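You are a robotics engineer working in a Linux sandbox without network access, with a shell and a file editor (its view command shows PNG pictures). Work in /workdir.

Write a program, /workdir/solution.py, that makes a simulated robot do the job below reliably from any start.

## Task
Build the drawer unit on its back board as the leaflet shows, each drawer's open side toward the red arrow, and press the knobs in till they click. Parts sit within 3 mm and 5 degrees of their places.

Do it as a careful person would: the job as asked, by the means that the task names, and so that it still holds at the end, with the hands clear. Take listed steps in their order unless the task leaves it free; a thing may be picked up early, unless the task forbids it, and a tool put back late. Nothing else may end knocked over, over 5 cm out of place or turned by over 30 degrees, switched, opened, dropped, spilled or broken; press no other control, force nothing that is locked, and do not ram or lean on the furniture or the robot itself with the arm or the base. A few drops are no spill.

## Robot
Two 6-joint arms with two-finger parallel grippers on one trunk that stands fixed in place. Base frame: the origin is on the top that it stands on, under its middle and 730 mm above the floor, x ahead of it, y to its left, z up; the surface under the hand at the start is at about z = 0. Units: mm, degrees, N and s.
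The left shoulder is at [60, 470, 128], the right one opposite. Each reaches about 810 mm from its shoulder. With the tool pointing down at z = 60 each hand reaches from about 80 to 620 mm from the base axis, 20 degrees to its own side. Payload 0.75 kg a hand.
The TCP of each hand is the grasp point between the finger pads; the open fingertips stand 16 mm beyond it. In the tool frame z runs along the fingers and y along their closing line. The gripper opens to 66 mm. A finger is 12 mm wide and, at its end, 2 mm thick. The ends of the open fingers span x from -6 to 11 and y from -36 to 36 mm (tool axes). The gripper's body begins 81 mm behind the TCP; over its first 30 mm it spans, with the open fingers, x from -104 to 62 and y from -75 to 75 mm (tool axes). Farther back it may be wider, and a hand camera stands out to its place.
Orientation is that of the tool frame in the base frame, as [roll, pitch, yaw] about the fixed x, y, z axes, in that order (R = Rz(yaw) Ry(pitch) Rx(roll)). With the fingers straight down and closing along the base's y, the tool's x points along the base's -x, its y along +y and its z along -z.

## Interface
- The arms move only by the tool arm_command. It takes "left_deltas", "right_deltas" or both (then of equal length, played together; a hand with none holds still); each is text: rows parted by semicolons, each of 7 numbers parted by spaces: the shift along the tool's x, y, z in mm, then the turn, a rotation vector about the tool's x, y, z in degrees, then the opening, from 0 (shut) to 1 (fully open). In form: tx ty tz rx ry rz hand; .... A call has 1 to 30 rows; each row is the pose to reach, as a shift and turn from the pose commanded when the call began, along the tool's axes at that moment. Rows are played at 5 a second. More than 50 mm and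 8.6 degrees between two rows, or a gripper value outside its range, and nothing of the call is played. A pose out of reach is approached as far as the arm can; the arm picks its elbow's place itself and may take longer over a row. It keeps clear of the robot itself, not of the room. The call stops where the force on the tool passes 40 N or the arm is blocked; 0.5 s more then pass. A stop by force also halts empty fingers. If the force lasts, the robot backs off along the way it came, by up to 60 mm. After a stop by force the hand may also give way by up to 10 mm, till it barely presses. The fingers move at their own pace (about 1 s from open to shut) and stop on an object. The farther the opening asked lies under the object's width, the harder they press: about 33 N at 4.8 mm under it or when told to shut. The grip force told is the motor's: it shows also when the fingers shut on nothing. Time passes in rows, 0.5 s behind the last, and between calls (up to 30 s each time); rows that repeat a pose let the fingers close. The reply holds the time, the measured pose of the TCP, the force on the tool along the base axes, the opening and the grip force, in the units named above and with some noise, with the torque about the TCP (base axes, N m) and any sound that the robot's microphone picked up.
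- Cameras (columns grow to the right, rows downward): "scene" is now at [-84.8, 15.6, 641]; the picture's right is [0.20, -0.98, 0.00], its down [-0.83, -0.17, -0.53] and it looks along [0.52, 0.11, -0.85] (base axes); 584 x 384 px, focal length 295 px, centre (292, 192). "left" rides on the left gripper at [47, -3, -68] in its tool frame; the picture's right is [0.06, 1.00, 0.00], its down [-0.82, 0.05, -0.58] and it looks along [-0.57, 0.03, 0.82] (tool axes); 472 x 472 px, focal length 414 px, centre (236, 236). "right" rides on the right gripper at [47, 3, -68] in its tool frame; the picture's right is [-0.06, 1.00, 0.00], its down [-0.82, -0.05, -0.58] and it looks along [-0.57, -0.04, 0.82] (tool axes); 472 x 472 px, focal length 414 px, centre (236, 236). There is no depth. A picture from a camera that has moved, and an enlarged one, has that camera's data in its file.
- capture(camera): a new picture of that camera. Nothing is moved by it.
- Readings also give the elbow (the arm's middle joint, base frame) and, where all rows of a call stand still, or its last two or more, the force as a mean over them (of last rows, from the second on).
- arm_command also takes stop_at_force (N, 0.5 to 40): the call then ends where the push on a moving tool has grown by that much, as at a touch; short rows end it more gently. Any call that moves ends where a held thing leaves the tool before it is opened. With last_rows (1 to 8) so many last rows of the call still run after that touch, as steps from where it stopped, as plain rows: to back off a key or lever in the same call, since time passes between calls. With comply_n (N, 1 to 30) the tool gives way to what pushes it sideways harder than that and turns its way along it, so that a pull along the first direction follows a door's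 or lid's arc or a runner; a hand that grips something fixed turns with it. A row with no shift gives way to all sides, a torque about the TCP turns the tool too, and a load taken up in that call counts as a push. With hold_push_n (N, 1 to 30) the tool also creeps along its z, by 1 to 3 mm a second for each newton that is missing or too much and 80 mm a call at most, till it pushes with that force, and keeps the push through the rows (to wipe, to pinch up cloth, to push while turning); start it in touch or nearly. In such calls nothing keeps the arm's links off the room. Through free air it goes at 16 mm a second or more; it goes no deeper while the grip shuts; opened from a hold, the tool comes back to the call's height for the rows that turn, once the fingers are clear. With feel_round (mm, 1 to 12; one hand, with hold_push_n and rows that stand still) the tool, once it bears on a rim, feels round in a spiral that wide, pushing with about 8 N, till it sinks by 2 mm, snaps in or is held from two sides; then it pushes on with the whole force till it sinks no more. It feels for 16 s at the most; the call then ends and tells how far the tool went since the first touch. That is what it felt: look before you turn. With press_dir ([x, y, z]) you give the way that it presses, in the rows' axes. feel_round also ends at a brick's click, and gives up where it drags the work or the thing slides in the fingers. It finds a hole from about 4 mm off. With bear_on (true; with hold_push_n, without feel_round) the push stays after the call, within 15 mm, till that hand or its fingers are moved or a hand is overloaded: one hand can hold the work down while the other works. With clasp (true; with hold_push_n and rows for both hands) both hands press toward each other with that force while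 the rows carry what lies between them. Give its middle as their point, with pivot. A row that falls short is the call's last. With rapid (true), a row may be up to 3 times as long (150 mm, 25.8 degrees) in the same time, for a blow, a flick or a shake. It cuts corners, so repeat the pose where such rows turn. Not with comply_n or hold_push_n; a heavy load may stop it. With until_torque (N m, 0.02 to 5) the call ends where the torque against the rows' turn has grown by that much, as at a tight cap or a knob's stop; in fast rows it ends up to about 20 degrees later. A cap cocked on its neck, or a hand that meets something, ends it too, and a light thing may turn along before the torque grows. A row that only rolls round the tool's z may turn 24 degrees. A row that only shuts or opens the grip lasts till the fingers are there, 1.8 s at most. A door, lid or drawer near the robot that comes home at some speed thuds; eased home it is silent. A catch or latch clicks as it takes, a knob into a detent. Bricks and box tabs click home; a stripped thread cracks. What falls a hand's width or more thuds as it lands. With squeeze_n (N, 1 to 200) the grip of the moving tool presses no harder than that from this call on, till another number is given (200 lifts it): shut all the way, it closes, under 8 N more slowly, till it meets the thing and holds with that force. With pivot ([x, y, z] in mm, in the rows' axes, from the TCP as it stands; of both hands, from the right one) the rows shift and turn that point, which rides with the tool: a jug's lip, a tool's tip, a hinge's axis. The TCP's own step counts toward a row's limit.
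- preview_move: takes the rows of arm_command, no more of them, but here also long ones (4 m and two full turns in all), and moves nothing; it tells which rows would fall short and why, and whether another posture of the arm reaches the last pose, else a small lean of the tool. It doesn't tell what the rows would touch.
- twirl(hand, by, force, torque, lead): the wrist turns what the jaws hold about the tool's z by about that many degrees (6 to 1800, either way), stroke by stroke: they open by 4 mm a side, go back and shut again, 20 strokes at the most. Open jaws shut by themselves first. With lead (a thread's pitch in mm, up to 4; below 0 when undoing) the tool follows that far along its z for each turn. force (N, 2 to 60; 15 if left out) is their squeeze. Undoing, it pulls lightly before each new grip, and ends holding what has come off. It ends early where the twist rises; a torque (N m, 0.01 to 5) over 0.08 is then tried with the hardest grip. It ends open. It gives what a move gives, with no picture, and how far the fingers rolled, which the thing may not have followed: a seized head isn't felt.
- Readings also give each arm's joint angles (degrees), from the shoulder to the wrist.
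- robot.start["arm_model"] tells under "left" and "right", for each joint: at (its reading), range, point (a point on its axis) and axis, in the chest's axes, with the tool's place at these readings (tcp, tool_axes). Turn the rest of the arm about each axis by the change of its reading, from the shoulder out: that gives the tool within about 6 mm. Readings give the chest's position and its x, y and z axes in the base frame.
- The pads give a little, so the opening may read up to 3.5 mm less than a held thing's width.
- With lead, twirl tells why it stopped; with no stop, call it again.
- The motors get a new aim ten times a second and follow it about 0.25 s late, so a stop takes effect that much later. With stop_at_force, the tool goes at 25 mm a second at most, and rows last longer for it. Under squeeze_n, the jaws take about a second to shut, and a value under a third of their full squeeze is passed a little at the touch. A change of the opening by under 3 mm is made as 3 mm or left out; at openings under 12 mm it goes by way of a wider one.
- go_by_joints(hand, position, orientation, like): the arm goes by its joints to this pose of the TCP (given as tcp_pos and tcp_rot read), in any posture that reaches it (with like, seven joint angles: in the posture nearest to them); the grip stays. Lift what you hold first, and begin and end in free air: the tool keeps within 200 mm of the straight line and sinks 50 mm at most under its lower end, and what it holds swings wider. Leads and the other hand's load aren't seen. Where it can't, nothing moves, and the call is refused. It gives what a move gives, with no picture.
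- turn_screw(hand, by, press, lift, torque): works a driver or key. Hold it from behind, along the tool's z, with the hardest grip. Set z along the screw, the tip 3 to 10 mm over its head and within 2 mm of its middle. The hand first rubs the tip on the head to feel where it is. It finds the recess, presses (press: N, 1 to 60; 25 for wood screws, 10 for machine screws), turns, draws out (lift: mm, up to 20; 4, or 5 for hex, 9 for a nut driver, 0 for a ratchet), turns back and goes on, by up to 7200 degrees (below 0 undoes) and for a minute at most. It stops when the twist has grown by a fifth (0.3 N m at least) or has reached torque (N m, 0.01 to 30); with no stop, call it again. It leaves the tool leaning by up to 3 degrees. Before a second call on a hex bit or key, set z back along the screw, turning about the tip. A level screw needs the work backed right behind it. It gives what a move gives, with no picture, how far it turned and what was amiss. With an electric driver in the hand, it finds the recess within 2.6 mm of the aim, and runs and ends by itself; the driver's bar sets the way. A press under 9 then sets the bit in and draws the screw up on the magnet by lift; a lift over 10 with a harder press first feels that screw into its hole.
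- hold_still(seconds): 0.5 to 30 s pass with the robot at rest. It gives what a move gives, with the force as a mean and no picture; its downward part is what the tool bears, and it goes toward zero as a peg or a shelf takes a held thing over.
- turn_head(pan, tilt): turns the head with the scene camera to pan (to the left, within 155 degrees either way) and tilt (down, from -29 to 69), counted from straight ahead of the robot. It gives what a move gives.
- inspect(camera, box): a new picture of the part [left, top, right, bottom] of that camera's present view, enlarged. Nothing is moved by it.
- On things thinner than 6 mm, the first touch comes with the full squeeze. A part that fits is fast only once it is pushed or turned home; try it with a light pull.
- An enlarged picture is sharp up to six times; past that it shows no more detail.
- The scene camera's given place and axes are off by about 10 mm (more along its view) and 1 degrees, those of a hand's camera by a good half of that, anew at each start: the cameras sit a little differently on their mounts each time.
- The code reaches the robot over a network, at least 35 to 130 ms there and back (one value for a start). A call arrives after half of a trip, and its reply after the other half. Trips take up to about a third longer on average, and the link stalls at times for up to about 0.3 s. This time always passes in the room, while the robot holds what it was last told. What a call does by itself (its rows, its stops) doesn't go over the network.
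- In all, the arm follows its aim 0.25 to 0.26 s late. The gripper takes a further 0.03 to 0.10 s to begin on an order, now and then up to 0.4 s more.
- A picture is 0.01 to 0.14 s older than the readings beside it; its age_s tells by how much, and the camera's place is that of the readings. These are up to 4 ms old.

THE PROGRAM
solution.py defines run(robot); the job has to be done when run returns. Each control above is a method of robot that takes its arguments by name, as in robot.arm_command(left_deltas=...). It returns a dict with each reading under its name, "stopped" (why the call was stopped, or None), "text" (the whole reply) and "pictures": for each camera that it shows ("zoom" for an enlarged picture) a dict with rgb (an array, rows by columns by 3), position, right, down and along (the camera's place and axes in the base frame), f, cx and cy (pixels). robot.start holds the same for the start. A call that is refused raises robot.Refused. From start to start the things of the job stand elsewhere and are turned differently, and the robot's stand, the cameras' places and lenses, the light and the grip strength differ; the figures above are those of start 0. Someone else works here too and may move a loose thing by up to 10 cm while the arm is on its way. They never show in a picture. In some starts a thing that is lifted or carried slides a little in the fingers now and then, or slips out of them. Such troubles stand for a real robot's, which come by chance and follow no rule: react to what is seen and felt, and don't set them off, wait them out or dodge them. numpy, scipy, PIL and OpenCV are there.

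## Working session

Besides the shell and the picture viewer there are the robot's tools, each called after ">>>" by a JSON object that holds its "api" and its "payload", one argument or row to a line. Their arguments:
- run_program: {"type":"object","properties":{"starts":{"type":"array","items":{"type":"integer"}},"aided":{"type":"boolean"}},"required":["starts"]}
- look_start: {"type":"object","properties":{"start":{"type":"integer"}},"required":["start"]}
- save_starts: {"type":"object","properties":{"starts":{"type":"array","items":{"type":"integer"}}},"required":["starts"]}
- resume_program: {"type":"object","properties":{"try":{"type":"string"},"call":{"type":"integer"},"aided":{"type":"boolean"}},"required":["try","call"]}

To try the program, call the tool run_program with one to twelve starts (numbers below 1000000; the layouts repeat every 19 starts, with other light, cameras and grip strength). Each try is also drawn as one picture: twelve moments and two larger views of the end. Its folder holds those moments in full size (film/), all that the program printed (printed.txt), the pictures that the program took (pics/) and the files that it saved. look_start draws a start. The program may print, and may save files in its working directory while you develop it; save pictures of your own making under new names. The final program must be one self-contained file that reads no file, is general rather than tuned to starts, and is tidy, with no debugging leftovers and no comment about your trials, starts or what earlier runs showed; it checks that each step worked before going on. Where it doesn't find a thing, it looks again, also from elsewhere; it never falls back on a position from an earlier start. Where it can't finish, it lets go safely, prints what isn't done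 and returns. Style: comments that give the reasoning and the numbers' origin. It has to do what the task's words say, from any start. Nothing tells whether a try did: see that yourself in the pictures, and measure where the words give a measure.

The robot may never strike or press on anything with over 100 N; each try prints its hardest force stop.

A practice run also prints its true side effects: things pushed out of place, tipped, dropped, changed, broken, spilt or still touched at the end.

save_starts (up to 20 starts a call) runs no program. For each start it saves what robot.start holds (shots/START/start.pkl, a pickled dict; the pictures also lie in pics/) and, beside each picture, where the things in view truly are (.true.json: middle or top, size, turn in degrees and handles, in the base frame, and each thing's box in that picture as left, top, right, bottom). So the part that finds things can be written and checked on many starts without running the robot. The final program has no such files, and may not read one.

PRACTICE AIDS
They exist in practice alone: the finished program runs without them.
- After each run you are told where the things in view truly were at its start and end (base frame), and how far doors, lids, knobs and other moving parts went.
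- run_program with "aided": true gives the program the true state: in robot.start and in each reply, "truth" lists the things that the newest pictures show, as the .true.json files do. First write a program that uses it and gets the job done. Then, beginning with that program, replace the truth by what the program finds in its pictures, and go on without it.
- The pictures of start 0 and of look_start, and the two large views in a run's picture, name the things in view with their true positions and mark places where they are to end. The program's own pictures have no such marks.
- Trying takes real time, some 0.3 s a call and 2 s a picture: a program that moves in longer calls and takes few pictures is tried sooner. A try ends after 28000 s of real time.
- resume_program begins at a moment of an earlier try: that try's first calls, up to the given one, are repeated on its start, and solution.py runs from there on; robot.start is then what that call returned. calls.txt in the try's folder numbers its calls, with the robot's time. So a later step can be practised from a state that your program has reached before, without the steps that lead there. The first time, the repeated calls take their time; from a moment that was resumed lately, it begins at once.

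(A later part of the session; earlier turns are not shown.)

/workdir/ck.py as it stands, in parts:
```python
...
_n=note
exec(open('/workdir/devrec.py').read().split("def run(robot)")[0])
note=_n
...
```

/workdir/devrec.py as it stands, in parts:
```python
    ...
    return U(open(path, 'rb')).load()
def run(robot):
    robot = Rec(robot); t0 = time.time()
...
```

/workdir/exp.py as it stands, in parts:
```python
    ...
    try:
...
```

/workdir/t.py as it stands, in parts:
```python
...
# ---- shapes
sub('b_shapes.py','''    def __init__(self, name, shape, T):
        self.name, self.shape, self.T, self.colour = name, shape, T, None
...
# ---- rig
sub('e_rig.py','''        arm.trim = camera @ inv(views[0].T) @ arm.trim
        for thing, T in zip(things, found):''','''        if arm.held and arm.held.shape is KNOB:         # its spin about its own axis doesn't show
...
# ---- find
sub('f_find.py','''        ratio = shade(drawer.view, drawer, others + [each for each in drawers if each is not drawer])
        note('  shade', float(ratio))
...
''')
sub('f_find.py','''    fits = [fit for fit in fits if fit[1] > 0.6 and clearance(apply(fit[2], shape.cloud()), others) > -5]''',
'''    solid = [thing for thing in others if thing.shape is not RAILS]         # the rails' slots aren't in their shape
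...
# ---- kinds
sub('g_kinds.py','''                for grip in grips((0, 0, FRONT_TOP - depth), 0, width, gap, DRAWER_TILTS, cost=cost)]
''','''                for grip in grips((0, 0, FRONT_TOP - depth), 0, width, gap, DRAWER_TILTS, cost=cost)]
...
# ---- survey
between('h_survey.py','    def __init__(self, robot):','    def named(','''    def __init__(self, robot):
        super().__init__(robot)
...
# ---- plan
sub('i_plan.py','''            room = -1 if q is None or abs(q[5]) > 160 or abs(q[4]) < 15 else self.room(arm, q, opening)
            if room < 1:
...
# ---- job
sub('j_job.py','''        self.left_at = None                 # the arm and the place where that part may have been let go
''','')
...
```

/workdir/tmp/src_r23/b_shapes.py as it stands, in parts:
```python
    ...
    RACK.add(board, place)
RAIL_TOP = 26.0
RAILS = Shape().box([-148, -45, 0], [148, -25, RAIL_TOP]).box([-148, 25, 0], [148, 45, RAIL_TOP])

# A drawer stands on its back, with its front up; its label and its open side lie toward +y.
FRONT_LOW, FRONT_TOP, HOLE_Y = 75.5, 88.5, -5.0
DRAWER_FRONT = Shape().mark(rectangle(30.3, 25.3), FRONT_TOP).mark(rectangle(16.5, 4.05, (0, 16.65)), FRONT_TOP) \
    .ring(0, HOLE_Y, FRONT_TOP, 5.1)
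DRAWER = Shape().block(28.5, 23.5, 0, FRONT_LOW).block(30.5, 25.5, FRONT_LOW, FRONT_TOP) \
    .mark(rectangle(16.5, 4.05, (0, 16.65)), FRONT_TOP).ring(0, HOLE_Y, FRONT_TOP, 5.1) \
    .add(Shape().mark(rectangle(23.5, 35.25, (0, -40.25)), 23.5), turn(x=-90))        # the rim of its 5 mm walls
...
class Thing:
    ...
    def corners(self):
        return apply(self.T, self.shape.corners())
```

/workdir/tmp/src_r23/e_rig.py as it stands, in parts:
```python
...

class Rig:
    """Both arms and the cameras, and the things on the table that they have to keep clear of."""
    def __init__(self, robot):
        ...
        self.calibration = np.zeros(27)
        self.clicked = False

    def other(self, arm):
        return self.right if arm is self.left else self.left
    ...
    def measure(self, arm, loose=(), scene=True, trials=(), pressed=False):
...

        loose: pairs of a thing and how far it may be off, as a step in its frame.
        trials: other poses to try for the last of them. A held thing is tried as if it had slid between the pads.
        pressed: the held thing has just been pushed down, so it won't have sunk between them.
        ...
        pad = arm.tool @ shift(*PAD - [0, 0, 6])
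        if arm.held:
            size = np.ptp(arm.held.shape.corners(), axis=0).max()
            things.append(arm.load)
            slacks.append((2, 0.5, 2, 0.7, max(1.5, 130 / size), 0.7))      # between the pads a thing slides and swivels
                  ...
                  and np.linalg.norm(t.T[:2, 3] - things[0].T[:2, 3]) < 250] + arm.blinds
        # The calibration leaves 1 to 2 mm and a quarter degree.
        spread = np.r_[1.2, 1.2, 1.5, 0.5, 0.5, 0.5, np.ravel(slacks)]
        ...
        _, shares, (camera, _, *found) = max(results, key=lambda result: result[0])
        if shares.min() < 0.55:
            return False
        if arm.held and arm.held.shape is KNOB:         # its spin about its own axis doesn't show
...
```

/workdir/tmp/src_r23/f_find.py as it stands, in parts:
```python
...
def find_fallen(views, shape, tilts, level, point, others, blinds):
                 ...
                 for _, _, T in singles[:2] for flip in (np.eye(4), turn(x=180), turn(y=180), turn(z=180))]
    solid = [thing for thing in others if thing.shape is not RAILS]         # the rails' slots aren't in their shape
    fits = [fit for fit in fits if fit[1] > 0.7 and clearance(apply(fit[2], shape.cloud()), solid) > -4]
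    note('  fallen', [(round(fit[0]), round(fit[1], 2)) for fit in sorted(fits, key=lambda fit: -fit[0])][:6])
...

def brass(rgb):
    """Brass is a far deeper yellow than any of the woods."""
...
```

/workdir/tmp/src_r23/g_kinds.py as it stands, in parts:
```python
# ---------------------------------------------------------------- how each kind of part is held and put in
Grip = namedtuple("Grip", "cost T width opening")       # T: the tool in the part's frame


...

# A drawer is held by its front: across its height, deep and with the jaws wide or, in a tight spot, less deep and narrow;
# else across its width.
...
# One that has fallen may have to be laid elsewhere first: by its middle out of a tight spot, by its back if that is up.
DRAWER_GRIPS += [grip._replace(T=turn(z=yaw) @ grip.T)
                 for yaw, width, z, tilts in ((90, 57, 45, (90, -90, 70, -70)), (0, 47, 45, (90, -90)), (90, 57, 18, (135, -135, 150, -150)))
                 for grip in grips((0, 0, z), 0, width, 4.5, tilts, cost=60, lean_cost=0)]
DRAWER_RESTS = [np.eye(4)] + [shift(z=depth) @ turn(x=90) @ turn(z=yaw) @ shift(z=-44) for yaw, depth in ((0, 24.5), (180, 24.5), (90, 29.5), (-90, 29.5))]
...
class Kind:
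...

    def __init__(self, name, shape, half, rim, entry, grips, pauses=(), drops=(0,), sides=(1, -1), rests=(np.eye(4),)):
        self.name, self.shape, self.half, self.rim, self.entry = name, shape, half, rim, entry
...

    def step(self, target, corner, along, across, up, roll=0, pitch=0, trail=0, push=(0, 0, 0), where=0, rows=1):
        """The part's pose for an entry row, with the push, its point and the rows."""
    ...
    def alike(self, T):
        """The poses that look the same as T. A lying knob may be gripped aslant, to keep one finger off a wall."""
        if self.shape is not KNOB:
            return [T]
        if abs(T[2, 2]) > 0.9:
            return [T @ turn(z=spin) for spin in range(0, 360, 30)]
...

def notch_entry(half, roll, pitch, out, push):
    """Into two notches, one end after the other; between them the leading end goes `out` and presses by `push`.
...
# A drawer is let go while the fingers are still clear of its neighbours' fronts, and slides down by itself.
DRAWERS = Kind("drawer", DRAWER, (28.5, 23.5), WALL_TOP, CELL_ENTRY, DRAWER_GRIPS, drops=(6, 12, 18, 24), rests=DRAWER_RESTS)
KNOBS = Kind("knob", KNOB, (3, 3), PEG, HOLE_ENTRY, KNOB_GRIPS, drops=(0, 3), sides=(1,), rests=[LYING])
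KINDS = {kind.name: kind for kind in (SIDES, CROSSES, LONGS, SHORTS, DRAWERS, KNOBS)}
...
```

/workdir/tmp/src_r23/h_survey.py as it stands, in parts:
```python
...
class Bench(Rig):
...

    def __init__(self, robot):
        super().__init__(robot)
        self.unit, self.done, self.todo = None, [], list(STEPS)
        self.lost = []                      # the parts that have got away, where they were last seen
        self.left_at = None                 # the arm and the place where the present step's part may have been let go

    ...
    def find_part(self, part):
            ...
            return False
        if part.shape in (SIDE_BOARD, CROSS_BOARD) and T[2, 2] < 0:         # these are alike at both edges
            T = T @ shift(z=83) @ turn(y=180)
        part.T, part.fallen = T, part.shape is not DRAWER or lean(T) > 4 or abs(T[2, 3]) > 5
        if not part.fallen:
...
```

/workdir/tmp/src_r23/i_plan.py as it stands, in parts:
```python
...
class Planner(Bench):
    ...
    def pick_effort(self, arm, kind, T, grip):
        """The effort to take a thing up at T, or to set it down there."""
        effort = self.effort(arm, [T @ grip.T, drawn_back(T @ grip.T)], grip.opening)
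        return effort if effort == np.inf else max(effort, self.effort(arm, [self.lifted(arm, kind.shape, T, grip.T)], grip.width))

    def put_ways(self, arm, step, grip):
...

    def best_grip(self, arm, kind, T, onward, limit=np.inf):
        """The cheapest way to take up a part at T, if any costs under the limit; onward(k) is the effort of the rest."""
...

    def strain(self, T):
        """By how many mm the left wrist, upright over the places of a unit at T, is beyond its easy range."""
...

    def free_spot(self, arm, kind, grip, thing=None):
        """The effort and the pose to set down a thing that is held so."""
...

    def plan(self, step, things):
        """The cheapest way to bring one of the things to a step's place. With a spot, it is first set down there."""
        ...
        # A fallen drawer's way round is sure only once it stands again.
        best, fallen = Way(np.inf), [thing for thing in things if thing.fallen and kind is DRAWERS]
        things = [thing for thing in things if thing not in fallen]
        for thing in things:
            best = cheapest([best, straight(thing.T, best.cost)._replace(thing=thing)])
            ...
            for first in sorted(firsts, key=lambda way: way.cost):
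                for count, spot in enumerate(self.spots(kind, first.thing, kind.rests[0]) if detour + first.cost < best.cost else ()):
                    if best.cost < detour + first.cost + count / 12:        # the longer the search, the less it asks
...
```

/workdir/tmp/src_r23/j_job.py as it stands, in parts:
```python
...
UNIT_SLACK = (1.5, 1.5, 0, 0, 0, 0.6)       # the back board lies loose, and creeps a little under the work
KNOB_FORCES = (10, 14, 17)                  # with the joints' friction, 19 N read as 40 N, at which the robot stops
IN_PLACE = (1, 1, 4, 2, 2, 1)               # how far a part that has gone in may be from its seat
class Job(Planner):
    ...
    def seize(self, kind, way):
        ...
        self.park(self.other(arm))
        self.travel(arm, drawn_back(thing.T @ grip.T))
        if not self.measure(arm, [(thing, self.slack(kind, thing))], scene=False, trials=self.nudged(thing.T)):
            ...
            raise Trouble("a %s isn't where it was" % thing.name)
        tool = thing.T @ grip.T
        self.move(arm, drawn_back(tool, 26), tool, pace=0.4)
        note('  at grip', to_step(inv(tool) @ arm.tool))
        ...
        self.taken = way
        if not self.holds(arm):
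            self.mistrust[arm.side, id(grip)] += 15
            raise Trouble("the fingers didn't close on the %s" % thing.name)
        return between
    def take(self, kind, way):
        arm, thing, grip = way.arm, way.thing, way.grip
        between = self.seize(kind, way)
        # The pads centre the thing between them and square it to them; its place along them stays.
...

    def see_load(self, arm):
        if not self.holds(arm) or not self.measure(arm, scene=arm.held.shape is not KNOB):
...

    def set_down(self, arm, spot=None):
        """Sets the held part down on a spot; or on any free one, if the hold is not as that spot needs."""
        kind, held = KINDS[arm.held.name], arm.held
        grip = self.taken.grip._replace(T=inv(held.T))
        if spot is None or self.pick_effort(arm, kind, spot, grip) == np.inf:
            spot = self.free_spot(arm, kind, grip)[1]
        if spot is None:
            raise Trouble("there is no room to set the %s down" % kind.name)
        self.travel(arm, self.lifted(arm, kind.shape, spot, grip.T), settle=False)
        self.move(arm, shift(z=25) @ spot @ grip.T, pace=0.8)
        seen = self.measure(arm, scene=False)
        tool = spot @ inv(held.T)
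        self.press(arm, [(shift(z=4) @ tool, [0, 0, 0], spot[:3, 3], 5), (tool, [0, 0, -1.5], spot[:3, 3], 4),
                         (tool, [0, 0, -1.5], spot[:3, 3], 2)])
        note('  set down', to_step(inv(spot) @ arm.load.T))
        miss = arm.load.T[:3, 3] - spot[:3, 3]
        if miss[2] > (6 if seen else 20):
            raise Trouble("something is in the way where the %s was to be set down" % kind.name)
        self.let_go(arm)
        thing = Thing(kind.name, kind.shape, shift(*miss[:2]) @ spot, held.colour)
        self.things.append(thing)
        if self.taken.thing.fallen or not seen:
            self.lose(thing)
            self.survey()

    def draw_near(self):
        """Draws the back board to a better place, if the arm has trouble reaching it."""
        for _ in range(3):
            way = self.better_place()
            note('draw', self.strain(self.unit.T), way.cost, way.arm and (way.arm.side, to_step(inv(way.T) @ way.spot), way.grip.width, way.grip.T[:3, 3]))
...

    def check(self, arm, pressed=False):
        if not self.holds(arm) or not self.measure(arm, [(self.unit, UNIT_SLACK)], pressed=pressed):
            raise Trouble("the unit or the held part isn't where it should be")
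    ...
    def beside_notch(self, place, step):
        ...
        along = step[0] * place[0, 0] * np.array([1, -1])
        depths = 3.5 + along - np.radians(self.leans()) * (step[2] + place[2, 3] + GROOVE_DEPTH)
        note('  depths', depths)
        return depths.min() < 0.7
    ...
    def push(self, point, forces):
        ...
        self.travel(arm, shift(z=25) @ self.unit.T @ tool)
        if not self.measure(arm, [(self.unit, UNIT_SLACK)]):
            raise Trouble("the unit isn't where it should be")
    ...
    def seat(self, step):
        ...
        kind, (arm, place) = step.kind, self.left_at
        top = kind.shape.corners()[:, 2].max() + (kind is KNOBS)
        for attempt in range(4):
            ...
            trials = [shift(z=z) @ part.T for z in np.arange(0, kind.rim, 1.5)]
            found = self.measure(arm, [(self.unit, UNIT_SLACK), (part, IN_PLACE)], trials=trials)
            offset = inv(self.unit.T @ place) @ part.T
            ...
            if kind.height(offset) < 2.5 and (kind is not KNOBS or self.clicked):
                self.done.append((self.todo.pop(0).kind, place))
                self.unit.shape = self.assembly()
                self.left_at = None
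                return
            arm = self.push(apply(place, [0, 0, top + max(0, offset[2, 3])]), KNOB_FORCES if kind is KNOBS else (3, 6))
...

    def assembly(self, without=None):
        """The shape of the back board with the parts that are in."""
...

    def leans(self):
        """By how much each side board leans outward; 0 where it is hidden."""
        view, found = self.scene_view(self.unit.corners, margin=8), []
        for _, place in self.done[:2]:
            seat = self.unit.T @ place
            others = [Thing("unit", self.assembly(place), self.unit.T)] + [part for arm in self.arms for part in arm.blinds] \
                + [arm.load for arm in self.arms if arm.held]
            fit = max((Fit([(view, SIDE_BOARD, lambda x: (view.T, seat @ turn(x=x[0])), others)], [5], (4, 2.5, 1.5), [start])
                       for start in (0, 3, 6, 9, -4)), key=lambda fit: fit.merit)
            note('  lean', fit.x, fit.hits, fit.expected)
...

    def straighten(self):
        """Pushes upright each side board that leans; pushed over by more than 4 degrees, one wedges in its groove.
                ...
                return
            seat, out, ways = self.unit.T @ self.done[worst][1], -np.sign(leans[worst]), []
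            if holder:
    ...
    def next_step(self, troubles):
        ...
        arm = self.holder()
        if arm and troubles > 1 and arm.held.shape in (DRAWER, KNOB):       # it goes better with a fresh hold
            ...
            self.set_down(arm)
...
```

View /workdir/tmp/a.png

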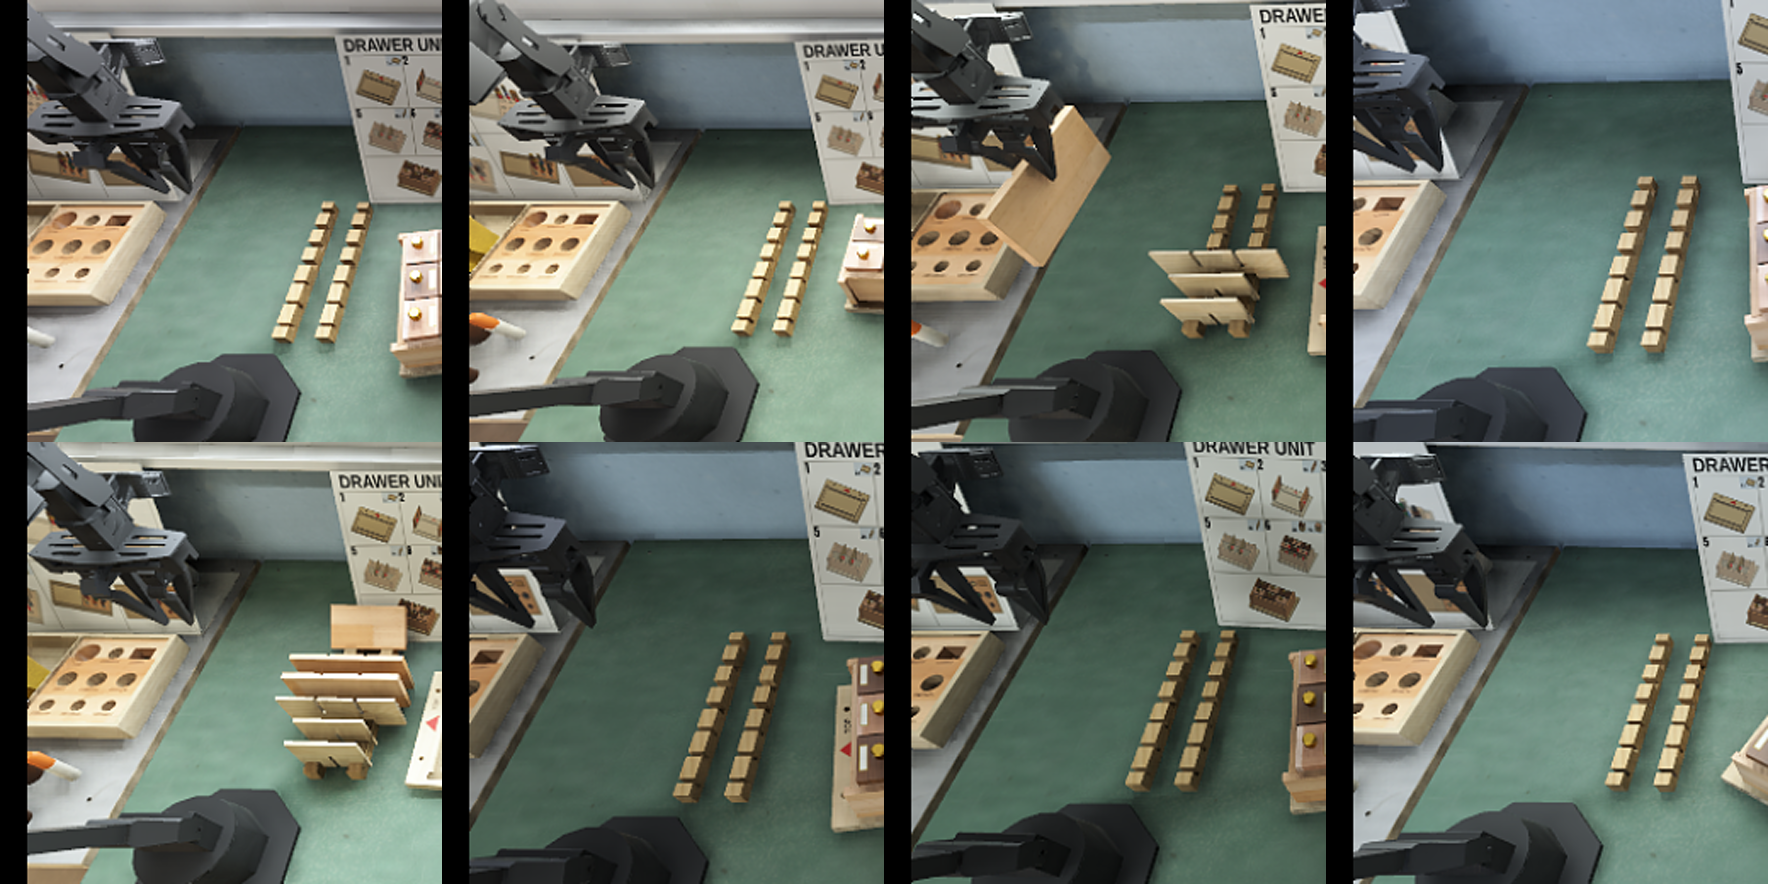

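```bash
cd /workdir && python3 - <<'E'
from ed import *
# --- shapes
between('b_shapes.py','RAIL_TOP = 26.0','# A drawer stands on its back','''RAIL_TOP = 26.0
RAILS = Shape()
SLOT_WALLS = [place[0, 3] + s * (board.corners()[:, 1].max() + 0.4) for (_, board), place in zip(RACK_ORDER, RACK_PLACES) for s in (-1, 1)]
for y in (-35, 35):
    RAILS.box([-145, y - 11, 0], [145, y + 11, 8])
    for a, b in zip([-145] + SLOT_WALLS[1::2], SLOT_WALLS[::2] + [145]):
        RAILS.mark(rectangle((b - a) / 2, 11, ((a + b) / 2, y)), RAIL_TOP).box([a, y - 11, 8], [b, y + 11, RAIL_TOP])

''')
sub('b_shapes.py','''        return apply(self.T, self.shape.corners())
''','''        return apply(self.T, self.shape.corners())


class Wall(Thing):
    """A side board in its groove: it goes with the unit, but leans outward at a touch."""

    def __init__(self, unit, place):
        self.unit, self.place = unit, place
        super().__init__("wall", SIDE_BOARD, self.seat)

    @property
    def seat(self):
        return self.unit.T @ self.place

    @property
    def T(self):
        return self.seat @ turn(x=self.lean)

    @T.setter
    def T(self, T):
        self.lean = to_step(inv(self.seat) @ T)[3]
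''')
# --- finder
sub('f_find.py','''    solid = [thing for thing in others if thing.shape is not RAILS]         # the rails' slots aren't in their shape
''','')
sub('f_find.py','shape.cloud()), solid)','shape.cloud()), others)')
sub('f_find.py','''def brass(rgb):''','''def find_lean(view, wall, others):
    """By how much a side board leans outward; 0 if it is hidden."""
    fit = max((Fit([(view, SIDE_BOARD, lambda x: (view.T, wall.seat @ turn(x=x[0])), others)], [5], (4, 2.5, 1.5), [start])
               for start in (0, 3, 6, 9, -4)), key=lambda fit: fit.merit)
    note('  lean', fit.x, fit.hits, fit.expected)
    return fit.x[0] * (fit.share > 0.7 and fit.hits[0] > 30)


def brass(rgb):''')
# --- rig
sub('e_rig.py','''        self.clicked = False
''','''        self.clicked = False
        self.taken = None           # the way by which the thing in a hand was taken
''')
sub('e_rig.py','''class Rig:''','''def squared(T, grip):
    """The pose of a thing in the tool's frame, once the pads have centred and squared it; its place along them stays."""
    return from_step(to_step(T @ grip.T) * [1, 0, 1, 0, 1, 0]) @ inv(grip.T)


class Rig:''')
sub('e_rig.py','''        loose: pairs of a thing and how far it may be off, as a step in its frame.
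''','''        loose: pairs of a thing and how far it may be off, as a step in its frame; the others stand on the first.
''')
sub('e_rig.py','''            size = np.ptp(arm.held.shape.corners(), axis=0).max()
''','''            arm.held.T, size = squared(arm.held.T, self.taken.grip), np.ptp(arm.held.shape.corners(), axis=0).max()
''')
sub('e_rig.py','''        # The calibration leaves 1 to 2 mm''','''        for wall in (t for t in things if t.name == "wall" and pressed):
            wall.lean = find_lean(views[1], wall, blinds + [t for t in things if t is not wall])
        # The calibration leaves 1 to 2 mm''')
sub('e_rig.py','''                if arm.held:
                    found[-1] = pad @ error''','''                found[1:len(loose)] = [found[0] @ inv(starts[0].T) @ T for T in found[1:len(loose)]]
                if arm.held:
                    found[-1] = pad @ error''')
sub('e_rig.py','''        if shares.min() < 0.55:
''','''        if any(share < 0.55 and thing.name != "wall" for thing, share in zip(things, shares)):
''')
# --- kinds
sub('g_kinds.py','''Grip = namedtuple("Grip", "cost T width opening")       # T: the tool in the part's frame
''','''class Grip(namedtuple("Grip", "cost T width opening cock", defaults=[0])):
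    """T: the tool in the frame of the held part. cock: by how much the fingers stand askew to its faces before they shut."""

    @property
    def aim(self):
        return self.T @ turn(x=self.cock) if self.cock else self.T
''')
sub('g_kinds.py','''# A drawer is held by its front''','''def board_rescues(half, top):
    """Grips for a board that has fallen: at its middle or a corner, deep or shallow.

    The hand is too broad to lie parallel to a board that lies on the rails. Its jaws are set round the edge askew
    instead, and turn the board as they shut.
    """
    sides = [(x, tilt) for x in (0, half[0] - 22) for tilt in (-20, 0, 20, 40, 55)] + [(half[0] - 22, 70), (half[0] - 22, 85)]
    return [Grip(grip.cost + 0.6 * abs(cock) + 0.15 * abs(tilt) + 0.05 * x + 12 * (depth < 20), grip.T, grip.width,
                 grip.width + 12 + 0.35 * abs(cock), cock)
            for (x, tilt), s, depth, cock in product(sides, (1, -1), (24, 13), (0, 12, -12, 24, -24, 35, -35, 44, -44)) if x or s > 0
            for grip in grips((s * x, 0, top - depth), 0, 2 * half[1], 0, (s * tilt,))]


# A drawer is held by its front''')
sub('g_kinds.py','''DRAWER_GRIPS += [grip._replace(T=turn(z=yaw) @ grip.T)
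                 for yaw, width, z, tilts in ((90, 57, 45, (90, -90, 70, -70)), (0, 47, 45, (90, -90)), (90, 57, 18, (135, -135, 150, -150)))
                 for grip in grips((0, 0, z), 0, width, 4.5, tilts, cost=60, lean_cost=0)]''','''DRAWER_RESCUES = [grip._replace(T=turn(z=yaw) @ grip.T)
                  for yaw, width, z, tilts in ((90, 57, 45, (90, -90, 70, -70)), (0, 47, 45, (90, -90)), (90, 57, 18, (135, -135, 150, -150)))
                  for grip in grips((0, 0, z), 0, width, 4.5, tilts, cost=60, lean_cost=0)]''')
between('g_kinds.py','    def __init__(self, name, shape, half, rim','    def step(self','''    def __init__(self, name, shape, half, rim, entry, grips, pauses=(), drops=(0,), sides=(1, -1), rests=(), rescues=()):
        self.name, self.shape, self.half, self.rim, self.entry = name, shape, half, rim, entry
        self.pauses, self.drops, self.top = pauses, drops, shape.corners()[:, 2].max()
        self.corners = [np.array([i * half[0], j * half[1], 0]) for i in (1, -1) for j in sides]
        self.rests = rests              # how it is set down on the table, the proper way first; a board goes in the rack
        self.grips = sorted(grips, key=lambda grip: grip.cost)
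        self.rescues = sorted(grips + list(rescues) if rests else board_rescues(half, self.top), key=lambda grip: grip.cost)

''')
sub('g_kinds.py','''        if self.shape is not KNOB:
            return [T]
''','''        if self.shape in (SIDE_BOARD, CROSS_BOARD):
            return [T, T @ shift(z=self.top) @ turn(y=180)]
        if self.shape is not KNOB:
            return [T]
''')
sub('g_kinds.py','''def notch_entry(''','''def slot_entry(half, rim):
    """Back into the rack, whose slots are 18 mm deep and open at the ends; `rim` is the one that the rows count from."""
    return [(0, -aside * half, height - rim, roll, 0, 0, push, 0, rows) for aside, height, roll, push, rows in
            ((0.8, 22, 12, (0, 0, 0), 4), (0.8, 15.5, 12, (0, 0, -1), 4), (0, 14.5, 10, (0, 1.2, -2), 4),
             (0, 13.5, 0, (0, 1.2, -2), 6), (0, 12, 0, (0, -0.6, -1.5), 3), (0, 0, 0, (0, 0, -1), 6), (0, 0, 0, (0, 0, -1), 2))]


def notch_entry(''')
sub('g_kinds.py','drops=(6, 12, 18, 24), rests=DRAWER_RESTS)','drops=(6, 12, 18, 24),\n               rests=DRAWER_RESTS, rescues=DRAWER_RESCUES)')
# --- survey
sub('h_survey.py','''        if part.shape in (SIDE_BOARD, CROSS_BOARD) and T[2, 2] < 0:         # these are alike at both edges
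            T = T @ shift(z=83) @ turn(y=180)
''','')
# --- planner
sub('i_plan.py','''        effort = self.effort(arm, [T @ grip.T, drawn_back(T @ grip.T)], grip.opening)
        return effort if effort == np.inf else max(effort, self.effort(arm, [self.lifted(arm, kind.shape, T, grip.T)], grip.width))
''','''        tool = T @ grip.aim
        effort = self.effort(arm, [tool, drawn_back(tool)], grip.opening)
        if effort == np.inf:
            return effort
        return max(effort, self.effort(arm, [self.lifted(arm, kind.shape, tool @ inv(grip.T), grip.T)], grip.width))
''')
between('i_plan.py','    def best_grip','    def strain','''    def best_grip(self, arm, kind, T, onward, limit=np.inf, grips=None):
        """The cheapest way to take up a part at T, if any costs under the limit; onward(k) is the effort of the rest."""
        best, poses = Way(limit), kind.alike(T)
        for k, grip in enumerate(grips or kind.grips):
            cost = grip.cost + self.mistrust[arm.side, id(grip)]
            for each in poses:
                if cost < best.cost and lean(each @ grip.aim) > 95:
                    pick = cost + self.pick_effort(arm, kind, each, grip)
                    if pick < best.cost:
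                        best = cheapest([best, Way(pick + onward(k), arm, None, each, grip)])
        return best

''')
between('i_plan.py','    def free_spot','    def plan(','''    def slots(self, kind):
        """The ways to put a board back in the rack."""
        rack = self.named("rack")[0].T
        slots = [rack @ place @ shift(x) @ turn(z=yaw) for (_, board), place in zip(RACK_ORDER, RACK_PLACES) for yaw in (0, 180)
                 for x in (0, 46 - kind.half[0], kind.half[0] - 46) if board.corners()[:, 1].max() == kind.half[1]]
        return [slot for slot in slots if clearance(apply(slot, kind.shape.cloud()), self.besides(*self.named("rack"))) > 12]

    def free_spot(self, arm, kind, grip):
        """The effort and the pose to set down a thing that is held so."""
        best, grip = (np.inf, None), grip._replace(opening=min(grip.opening, grip.width + 12), cock=0)
        if not kind.rests:
            return cheapest([best] + [(self.pick_effort(arm, kind, slot, grip), slot) for slot in self.slots(kind) if lean(grip.T) > 85])
        for cost, rest in zip([0] + [60] * len(kind.rests), kind.rests):
            for count, spot in enumerate(self.spots(kind, None, rest) if lean(rest @ grip.T) > 115 and cost < best[0] else ()):
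                if best[0] < cost + count / 12:         # the longer the search, the less it asks
                    break
                best = cheapest([best, (cost + self.pick_effort(arm, kind, spot, grip), spot)])
        return best

    def rescue(self, kind, thing):
        """The way to set a fallen thing on a free spot, which may be where it lies now."""
        @lru_cache(maxsize=None)
        def spot(arm, k):
            self.things.remove(thing)
            found = self.free_spot(arm, kind, kind.rescues[k])
            self.things.append(thing)
            return found

        way = cheapest([self.best_grip(arm, kind, thing.T, lambda k: spot(arm, k)[0], grips=kind.rescues) for arm in self.arms])
        if way.arm:
            k = [grip is way.grip for grip in kind.rescues].index(True)
            way = way._replace(cost=way.cost + 100, thing=thing, spot=spot(way.arm, k)[1])
        return way

''')
sub('i_plan.py','''        best, fallen = Way(np.inf), [thing for thing in things if thing.fallen and kind is DRAWERS]
        things = [thing for thing in things if thing not in fallen]
''','''        best, fallen = Way(np.inf), [thing for thing in things if thing.fallen]
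        things = [thing for thing in things if not (thing.fallen and kind is DRAWERS)]
''')
E
grep -n "def spots" -A12 src/i_plan.py | head -5
```

```text
121:    def spots(self, kind, thing, rest):
122-        """Ways to set a thing down on a free part of the table, those that both arms reach best first."""
123-        radius = np.ptp(apply(rest, kind.shape.corners()), axis=0)[:2].max() / 2 + 14
124-        disc = np.array([[r * np.cos(a), r * np.sin(a), 8] for a in np.arange(12) * np.pi / 6 for r in (radius, radius / 2)])
125-        spots = [np.array([x, y, 0]) for x in range(110, 480, 35) for y in range(-245, 260, 35)]
```

```bash
cd /workdir && python3 - <<'E'
from ed import *
sub('g_kinds.py','''        return self.T @ turn(x=self.cock) if self.cock else self.T''','''        return self.T @ shift(z=TIP / 2) @ turn(x=self.cock) @ shift(z=-TIP / 2) if self.cock else self.T''')
sub('g_kinds.py','grip.width + 12 + 0.35 * abs(cock), cock)','grip.width + 14 + 0.4 * abs(cock), cock)')
sub('j_job.py','''    def __init__(self, robot):
        super().__init__(robot)
        self.taken = None                   # the way by which the thing in the hand was taken

''','')
sub('j_job.py','drawn_back(thing.T @ grip.T))','drawn_back(thing.T @ grip.aim))')
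sub('j_job.py','''        tool = thing.T @ grip.T
        self.move(arm, drawn_back(tool, 26)''','''        tool = thing.T @ grip.aim
        self.move(arm, drawn_back(tool, 26)''')
sub('j_job.py','''        if not self.holds(arm):
            self.mistrust[arm.side, id(grip)] += 15
            raise Trouble("the fingers didn't close''','''        if not self.holds(arm) and not (grip.cock and arm.opening > grip.width):        # askew, it turns fully only when lifted
            self.mistrust[arm.side, id(grip)] += 15
            raise Trouble("the fingers didn't close''')
between('j_job.py','''        between = self.seize(kind, way)''','''    def see_load''','''        between = inv(grip.T) @ grip.aim @ self.seize(kind, way)
        arm.held = Thing(thing.name, thing.shape, squared(between, grip), thing.colour)
        self.things.remove(thing)
        self.move(arm, shift(z=22) @ arm.tool, pace=0.3, settle=False)
        self.move(arm, self.lifted(arm, thing.shape, way.T @ grip.aim @ inv(grip.T), grip.T), pace=0.8)
        self.see_load(arm)

''')
between('j_job.py','    def set_down','    def draw_near','''    def set_down(self, arm, spot=None):
        """Sets the held part down on a spot; or on any free one, if the hold is not as that spot needs."""
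        kind, held = KINDS[arm.held.name], arm.held
        grip = self.taken.grip._replace(T=inv(held.T), opening=min(self.taken.grip.width + 9, FULL_OPENING), cock=0)
        if spot is None or self.pick_effort(arm, kind, spot, grip) == np.inf:
            spot = self.free_spot(arm, kind, grip)[1]
        if spot is None:
            raise Trouble("there is no room to set the %s down" % kind.name)
        self.travel(arm, self.lifted(arm, kind.shape, spot, grip.T), settle=False)
        self.move(arm, shift(z=25 if kind.rests else 32) @ spot @ grip.T, pace=0.8)
        if kind.rests:
            seen = self.measure(arm, scene=False)
            steps = [(shift(z=z) @ spot, [0, 0, -force], spot[:3, 3], rows) for z, force, rows in ((4, 0, 5), (0, 1.5, 4), (0, 1.5, 2))]
        else:
            seen = self.measure(arm, [(self.named("rack")[0], (0,) * 6)])
            steps = [kind.step(spot, kind.corners[0] * [0, 1, 0], *row) for row in slot_entry(kind.half[1], kind.rim)]
        self.press(arm, [(T @ inv(held.T), *rest) for T, *rest in steps])
        note('  set down', seen, to_step(inv(spot) @ arm.load.T))
        miss = arm.load.T[:3, 3] - spot[:3, 3]
        if miss[2] > (6 if seen else 12):
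            raise Trouble("something is in the way where the %s was to be set down" % kind.name)
        self.let_go(arm)
        thing = Thing(kind.name, kind.shape, shift(*miss[:2] * bool(kind.rests)) @ spot, held.colour)
        self.things.append(thing)
        if self.taken.thing.fallen and kind is DRAWERS or not seen:
            self.lose(thing)
            self.survey()

''')
sub('j_job.py','''    def check(self, arm, pressed=False):
        if not self.holds(arm) or not self.measure(arm, [(self.unit, UNIT_SLACK)], pressed=pressed):''','''    def measure_unit(self, arm, *more, **options):
        return self.measure(arm, [(self.unit, UNIT_SLACK), *((wall, WALL_SLACK) for wall in self.named("wall")), *more], **options)

    def check(self, arm, pressed=False):
        if not self.holds(arm) or not self.measure_unit(arm, pressed=pressed):''')
sub('j_job.py','KNOB_FORCES =','WALL_SLACK = (0, 0, 0, 2.5, 0, 0)\nKNOB_FORCES =')
sub('j_job.py','np.radians(self.leans()) *','np.radians([wall.lean for wall in self.walls]) *')
sub('j_job.py',"note('  depths', depths)","note('  depths', depths, [round(float(wall.lean), 1) for wall in self.walls])")
sub('j_job.py','for wall in self.named("wall"))','for wall in self.walls)')
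sub('j_job.py','if not self.measure(arm, [(self.unit, UNIT_SLACK)]):','if not self.measure_unit(arm):')
sub('j_job.py','self.measure(arm, [(self.unit, UNIT_SLACK), (part, IN_PLACE)], trials=trials)','self.measure_unit(arm, (part, IN_PLACE), trials=trials)')
sub('j_job.py','self.measure(arm, [(self.unit, UNIT_SLACK)])','self.measure_unit(arm)')
sub('j_job.py','top = kind.shape.corners()[:, 2].max() + (kind is KNOBS)','top = kind.top + (kind is KNOBS)')
sub('j_job.py','''                self.done.append((self.todo.pop(0).kind, place))
                self.unit.shape = self.assembly()
                self.left_at = None
''','''                if kind is SIDES:
                    self.walls.append(Wall(self.unit, place))
                    self.things.append(self.walls[-1])
                else:
                    self.unit.shape = Shape().add(self.unit.shape).add(kind.shape, place)
                self.done.append(self.todo.pop(0))
                self.left_at = None
''')
between('j_job.py','    def assembly','    def straighten','''    def leans(self):
        """Looks by how much each side board leans outward."""
        view = self.scene_view(np.concatenate([each.corners for each in [self.unit] + self.walls]), margin=8)
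        blinds = self.left.blinds + self.right.blinds + [arm.load for arm in self.arms if arm.held]
        for wall in self.walls:
            wall.lean = find_lean(view, wall, self.besides(wall) + blinds)
        return np.array([wall.lean for wall in self.walls])

''')
sub('j_job.py','seat, out, ways = self.unit.T @ self.done[worst][1],','seat, out, ways = self.walls[worst].seat,')
sub('j_job.py','''        if arm and troubles > 1 and arm.held.shape in (DRAWER, KNOB):       # it goes better with a fresh hold
''','''        if arm and (troubles > 1 or self.taken.spot is not None):       # it goes better with a fresh hold
''')
sub('h_survey.py','self.unit, self.done, self.todo = None, [], list(STEPS)','self.unit, self.walls, self.done, self.todo = None, [], [], list(STEPS)')
sub('i_plan.py','''    def spots(self, kind, thing, rest):''','''    def spots(self, kind, rest, thing=None):''')
sub('i_plan.py','self.spots(kind, None, rest)','self.spots(kind, rest)')
sub('i_plan.py','self.spots(kind, first.thing, kind.rests[0])','self.spots(kind, kind.rests[0], first.thing)')
E
./build.sh exp.py; grep -n "self.done\|wall" src/*.py | cut -c1-160
```

```text
2357 solution.py
src/b_shapes.py:188:    .add(Shape().mark(rectangle(23.5, 35.25, (0, -40.25)), 23.5), turn(x=-90))        # the rim of its 5 mm walls
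src/b_shapes.py:227:        super().__init__("wall", SIDE_BOARD, self.seat)
src/e_rig.py:158:        for wall in (t for t in things if t.name == "wall" and pressed):
src/e_rig.py:159:            wall.lean = find_lean(views[1], wall, blinds + [t for t in things if t is not wall])
src/e_rig.py:193:        if any(share < 0.55 and thing.name != "wall" for thing, share in zip(things, shares)):
src/f_find.py:41:    """A front's colour, if clear, by its rim beside the pale wall under it. Glare can whiten the face, but not the rim."""
src/f_find.py:43:    # Of the open side only the walls' edges show, so it serves only where no other side does.
src/f_find.py:47:            rim, wall = (apply(side, [[x, y, z] for x in np.linspace(-along, along, 7 if yaw else 2)])
src/f_find.py:49:            free = ~hidden(wall, eye, others)
src/f_find.py:50:            ratios += list((view.colours(view.project(rim)).sum(1) / view.colours(view.project(wall)).sum(1))[free])
src/f_find.py:108:def find_lean(view, wall, others):
src/f_find.py:110:    fit = max((Fit([(view, SIDE_BOARD, lambda x: (view.T, wall.seat @ turn(x=x[0])), others)], [5], (4, 2.5, 1.5), [start])
src/g_kinds.py:69:    well inside the opening and drawn against its walls, and the part is righted about it while the walls guide it.
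src/g_kinds.py:106:            # The corner has stayed on top of the wall, or has gone down beside the notch and on past it.
src/g_kinds.py:111:        """The poses that look the same as T. A lying knob may be gripped aslant, to keep one finger off a wall."""
src/g_kinds.py:160:# Leant by 10 degrees both ways, a drawer's other corners stay 3 mm over the rim while the first is drawn to the walls.
src/h_survey.py:13:        self.unit, self.walls, self.done, self.todo = None, [], [], list(STEPS)
src/j_job.py:144:        return self.measure(arm, [(self.unit, UNIT_SLACK), *((wall, WALL_SLACK) for wall in self.walls), *more], **options)
src/j_job.py:211:                    # The walls hold the part in line more finely than a picture shows: where it is now, it is right.
src/j_job.py:236:        depths = 3.5 + along - np.radians([wall.lean for wall in self.walls]) * (step[2] + place[2, 3] + GROOVE_DEPTH)
src/j_job.py:237:        note('  depths', depths, [round(float(wall.lean), 1) for wall in self.walls])
src/j_job.py:298:                    self.walls.append(Wall(self.unit, place))
src/j_job.py:299:                    self.things.append(self.walls[-1])
src/j_job.py:302:                self.done.append(self.todo.pop(0))
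src/j_job.py:310:        view = self.scene_view(np.concatenate([each.corners for each in [self.unit] + self.walls]), margin=8)
src/j_job.py:312:        for wall in self.walls:
src/j_job.py:313:            wall.lean = find_lean(view, wall, self.besides(wall) + blinds)
src/j_job.py:314:        return np.array([wall.lean for wall in self.walls])
src/j_job.py:326:            seat, out, ways = self.walls[worst].seat, -np.sign(leans[worst]), []
src/j_job.py:346:            force = -out * seat[:3, 1] * (1.0 if len(self.done) > 2 else 0.0)
src/j_job.py:377:                if not self.done:
```

```bash
cd /workdir && cat >> devrec.py <<'E'
def upgrade(job):
    """Brings a checkpoint of run 023 up to date."""
    if not hasattr(job, 'walls'):
        job.walls = [Wall(job.unit, p) for k, p in job.done[:2]]; job.things += job.walls
        job.unit.shape = Shape().add(BACK_BOARD)
        for k, p in job.done[2:]: job.unit.shape.add(k.shape, p)
    return job
E
python3 - <<'E'
s=open('/workdir/devrec.py').read()
i=s.index('def upgrade'); up=s[i:]; s=s[:i].replace('def run(robot)',up+'def run(robot)'); open('/workdir/devrec.py','w').write(s)
E
cat > t10.py <<'E'
from ck import *
import dv
def loose(run,ck,first,last):
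    """Goes through a run's recorded calls; measures at each capture from call `first` on."""
    job=upgrade(load(run,ck)); r=job.robot; kind=job.todo[0].kind
    quiet(); way=job.choose(); job.taken=way; arm=way.arm
    job.things.remove(way.thing); arm.held=Thing(kind.name,kind.shape,inv(way.grip.T)); place=None
    r.n=0
    while r.log[r.k][0]<=last:
        n,name,k,rep=r.log[r.k]
        if name=='capture' and n>=first and r.log[r.k+1][1]=='inspect':
            place=min(job.todo[0].places,key=lambda p:abs(to_step(job.offset(arm,p))[5])); before=to_step(job.offset(arm,place)); t=time.time()
            ok=job.measure_unit(arm,pressed=before[2]<90) if np.linalg.norm(before[:2])<40 else job.measure(arm)
            print(n,ok,before.round(1),to_step(job.offset(arm,place)).round(1),[round(float(w.lean),1) for w in job.walls],'%.1fs'%(time.time()-t))
        else:
            getattr(r,name)(**k)
            if name=='arm_command':
                for a in job.arms: a.read(rep)
if __name__=='__main__': loose(*sys.argv[1:3],*map(int,sys.argv[3:]))
E
export OMP_NUM_THREADS=1 OPENBLAS_NUM_THREADS=1; python3 t10.py runs/023_start33 s2 144 260
```

```text
144 True [110.7 283.9 108.7   0.4   0.  -94.1] [112.2 281.3 109.5   0.3  -1.1 -94.2] [0.0, 0.0] 1.0s
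148 True [ -0.5  -5.8 118.1 -12.4   2.9   0.4] [ -1.   -5.1 118.9 -12.5   3.6   0.2] [-0.1, -0.1] 0.8s
151 True [ -0.7  -5.8 103.8 -12.2   3.3   0.1] [ -0.9  -7.4 103.4 -12.2   3.4   0.2] [-0.1, -0.1] 0.8s
154 True [ -1.6   0.8  86.4 -11.9   3.5   0.9] [ -1.4  -1.1  86.6 -12.2   2.8   1. ] [-0.0, -0.0] 1.0s
157 True [-0.1  1.6 77.2  0.  -0.1 -0.1] [-1.2 -0.1 76.5 -0.3  1.4 -0. ] [-0.2, 0.0] 1.0s
160 True [-0.   0.9 64.7  0.2 -0.  -0.1] [-0.5 -0.3 64.9  0.3  0.1 -0.1] [0.5, -0.1] 3.0s
164 True [ 1.6  0.8 44.2 -0.2 -0.2 -0.2] [ 0.7 -0.5 44.1 -0.1  0.1 -0. ] [3.1, -0.2] 3.1s
168 True [ 1.9  1.5 38.5  0.1 -0.7 -0. ] [ 1.4  0.4 38.9  0.4 -0.8 -0.1] [-0.3, 0.0] 1.2s
172 True [ 1.5  0.7 34.5 -0.2 -0.1  0.1] [ 1.3 -0.3 33.  -0.2  0.   0.2] [4.8, -0.2] 1.1s
178 True [ 0.6  0.7 20.8 -0.   0.1  0.3] [ 1.4 -0.8 20.1  0.1  0.1  0.6] [0.1, 4.1] 1.1s
182 True [ 0.5 -3.5 11.6 -1.2 -0.1  1. ] [ 1.9 -3.  10.3  0.2 -0.7  1.7] [0.6, 2.6] 3.1s
187 False [ 1.7 -3.9 11.  -0.2 -0.9  2. ] [ 1.  -6.5 12.8 -1.3 -0.9  0.6] [0.0, 0.0] 3.0s
193 False [123.7 295.6 112.7   0.7   0.4 -94.7] [123.2 295.6 112.3   0.7   0.3 -94.7] [0.0, 0.0] 1.0s
198 False [145.3  85.7 114.4  -2.3   0.2  88.7] [146.7  84.1 114.   -2.2   0.3  88.7] [0.0, 0.0] 1.0s
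206 False [ -2.1  -6.6 120.5 -12.6   5.   -1.1] [ -2.6  -8.3 120.5 -12.5   5.   -1. ] [0.0, 0.0] 2.7s
209 True [ -2.4  -7.6 103.6 -11.7   4.6  -0.7] [-19.2  -8.7  92.9 -13.3   8.9   2.6] [-0.2, -0.2] 2.8s
212 False [-18.2  -1.2  75.9 -13.4   9.2   3.1] [-15.8  -1.3  86.3 -12.    9.    0.6] [0.3, -0.1] 3.1s
215 False [-14.9   1.3  73.9   0.    6.1   0. ] [-15.3  -0.2  73.6   0.1   6.1   0.1] [0.2, -0.1] 3.3s
218 False [-15.4   1.8  59.    0.3   6.    0. ] [-15.5   0.2  59.    0.4   6.    0. ] [0.0, -0.1] 3.3s
222 False [-12.7   2.3  36.6  -0.2   5.7  -0.1] [-12.7   0.7  36.4  -0.1   5.7   0. ] [2.7, -0.1] 3.3s
226 False [-10.    1.9  30.    0.2   4.7   0.2] [-10.1   0.   29.9   0.2   4.7   0.3] [6.8, 0.6] 3.2s
230 False [-12.4  -0.5  13.8   0.3   4.7   0.7] [-12.2  -2.3  13.7   0.3   4.7   0.8] [6.0, 2.0] 3.2s
234 False [-11.8  -4.9   2.5  -1.    4.3   1.3] [-11.7  -6.7   2.1  -0.9   4.4   1.4] [0.0, 3.2] 3.1s
239 False [-10.5  -9.1   2.7  -1.6   4.    1.6] [-10.8 -10.8   2.5  -1.6   4.    1.6] [-0.0, 2.4] 3.1s
257 False [-20.7 -18.3 122.1 -13.2   8.3   0.8] [-21.  -20.5 122.3 -13.1   8.3   0.8] [-0.0, 2.4] 3.0s
```

```bash
cd /workdir && sed -n '/^  depths \[5.67/,/^straighten/p' runs/023_start33/notes.txt | cut -c1-200; grep "  held" runs/023_start33/notes.txt | sed -n '22,45p'; python3 - <<'E'
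from dv import *
sheet(pics_at('runs/023_start33',[145,188,194],size=520),4)
E
```

```text
  depths [5.67 0.68]
  measure ['cross board'] [165 333] [170 338] [ 0.07 -0.16 -1.04  0.86 -0.1   0.03  0.28 -0.61 -0.42  1.21  0.43 -0.02] 43
  measure ['cross board'] [165 333] [170 338] [ 0.07 -0.17 -1.04  0.86 -0.1   0.03  0.28 -0.61 -0.42  1.21  0.43 -0.02] 43
  measure ['cross board'] [165 333] [170 338] [ 0.07 -0.17 -1.04  0.86 -0.1   0.03  0.28 -0.61 -0.42  1.21  0.43 -0.02] 43
  measure ['cross board'] [162 332] [167 337] [-0.04 -0.11 -0.9   0.85 -0.28  0.05  0.41 -0.63 -0.53  1.21 -2.38 -0.08] 41
  measure ['cross board'] [165 335] [169 340] [ 0.17 -0.23 -1.16  0.89  0.08  0.01  0.16 -0.58 -0.32  1.18  3.24  0.05] 41
  measure ['cross board'] [105 201] [158 330] [-0.01  1.14 -0.31  0.76 -0.14  1.13 -1.7  -0.27  0.91  1.17 -1.51  0.61] -19
  held [-0.89  0.34 -1.36 -1.25 -1.14 -0.27]
  lean [8.81] [285] [302]
  lean [-0.09] [166] [198]
straighten [ 8.81 -0.09] left
  held [-0.83  0.14 -1.22 -0.01  0.68 -0.2 ]
  held [-0.8   0.06 -1.25 -0.1   0.81 -0.05]
  held [-0.69 -0.01 -1.4  -0.25  1.02 -0.13]
  held [-0.5  -0.08 -1.58 -0.28  1.16 -0.34]
  held [-0.73 -0.09 -1.33 -0.3   0.96 -0.17]
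  held [-0.88 -0.   -1.18 -0.38  1.1  -0.45]
  held [-0.73 -0.48 -1.44 -1.22 -0.87 -0.86]
  held [-1.09  0.71 -0.99 -2.45 -1.57 -0.24]
  held [-0.89  0.34 -1.36 -1.25 -1.14 -0.27]
  held [-0.76  0.1  -1.59 -0.62 -0.85 -0.23]
  held [-0.71  0.   -1.82 -0.28 -0.55 -0.16]
  held [-0.64 -0.05 -1.86 -0.18 -0.55 -0.2 ]
  held [-0.36 -0.06 -2.07 -0.13 -1.26 -0.14]
  held [-0.43 -0.04 -2.01 -0.11 -1.17 -0.04]
  held [-0.33 -0.1  -2.13 -0.26 -1.01 -0.11]
  held [-0.25 -0.17 -2.31 -0.15 -0.69 -0.19]
  held [-0.35 -0.1  -2.11 -0.18 -1.12 -0.44]
  held [-0.5  -0.   -1.94 -0.27 -1.37 -0.33]
  held [-0.8  -0.2  -1.83 -2.27 -1.93 -0.52]
```

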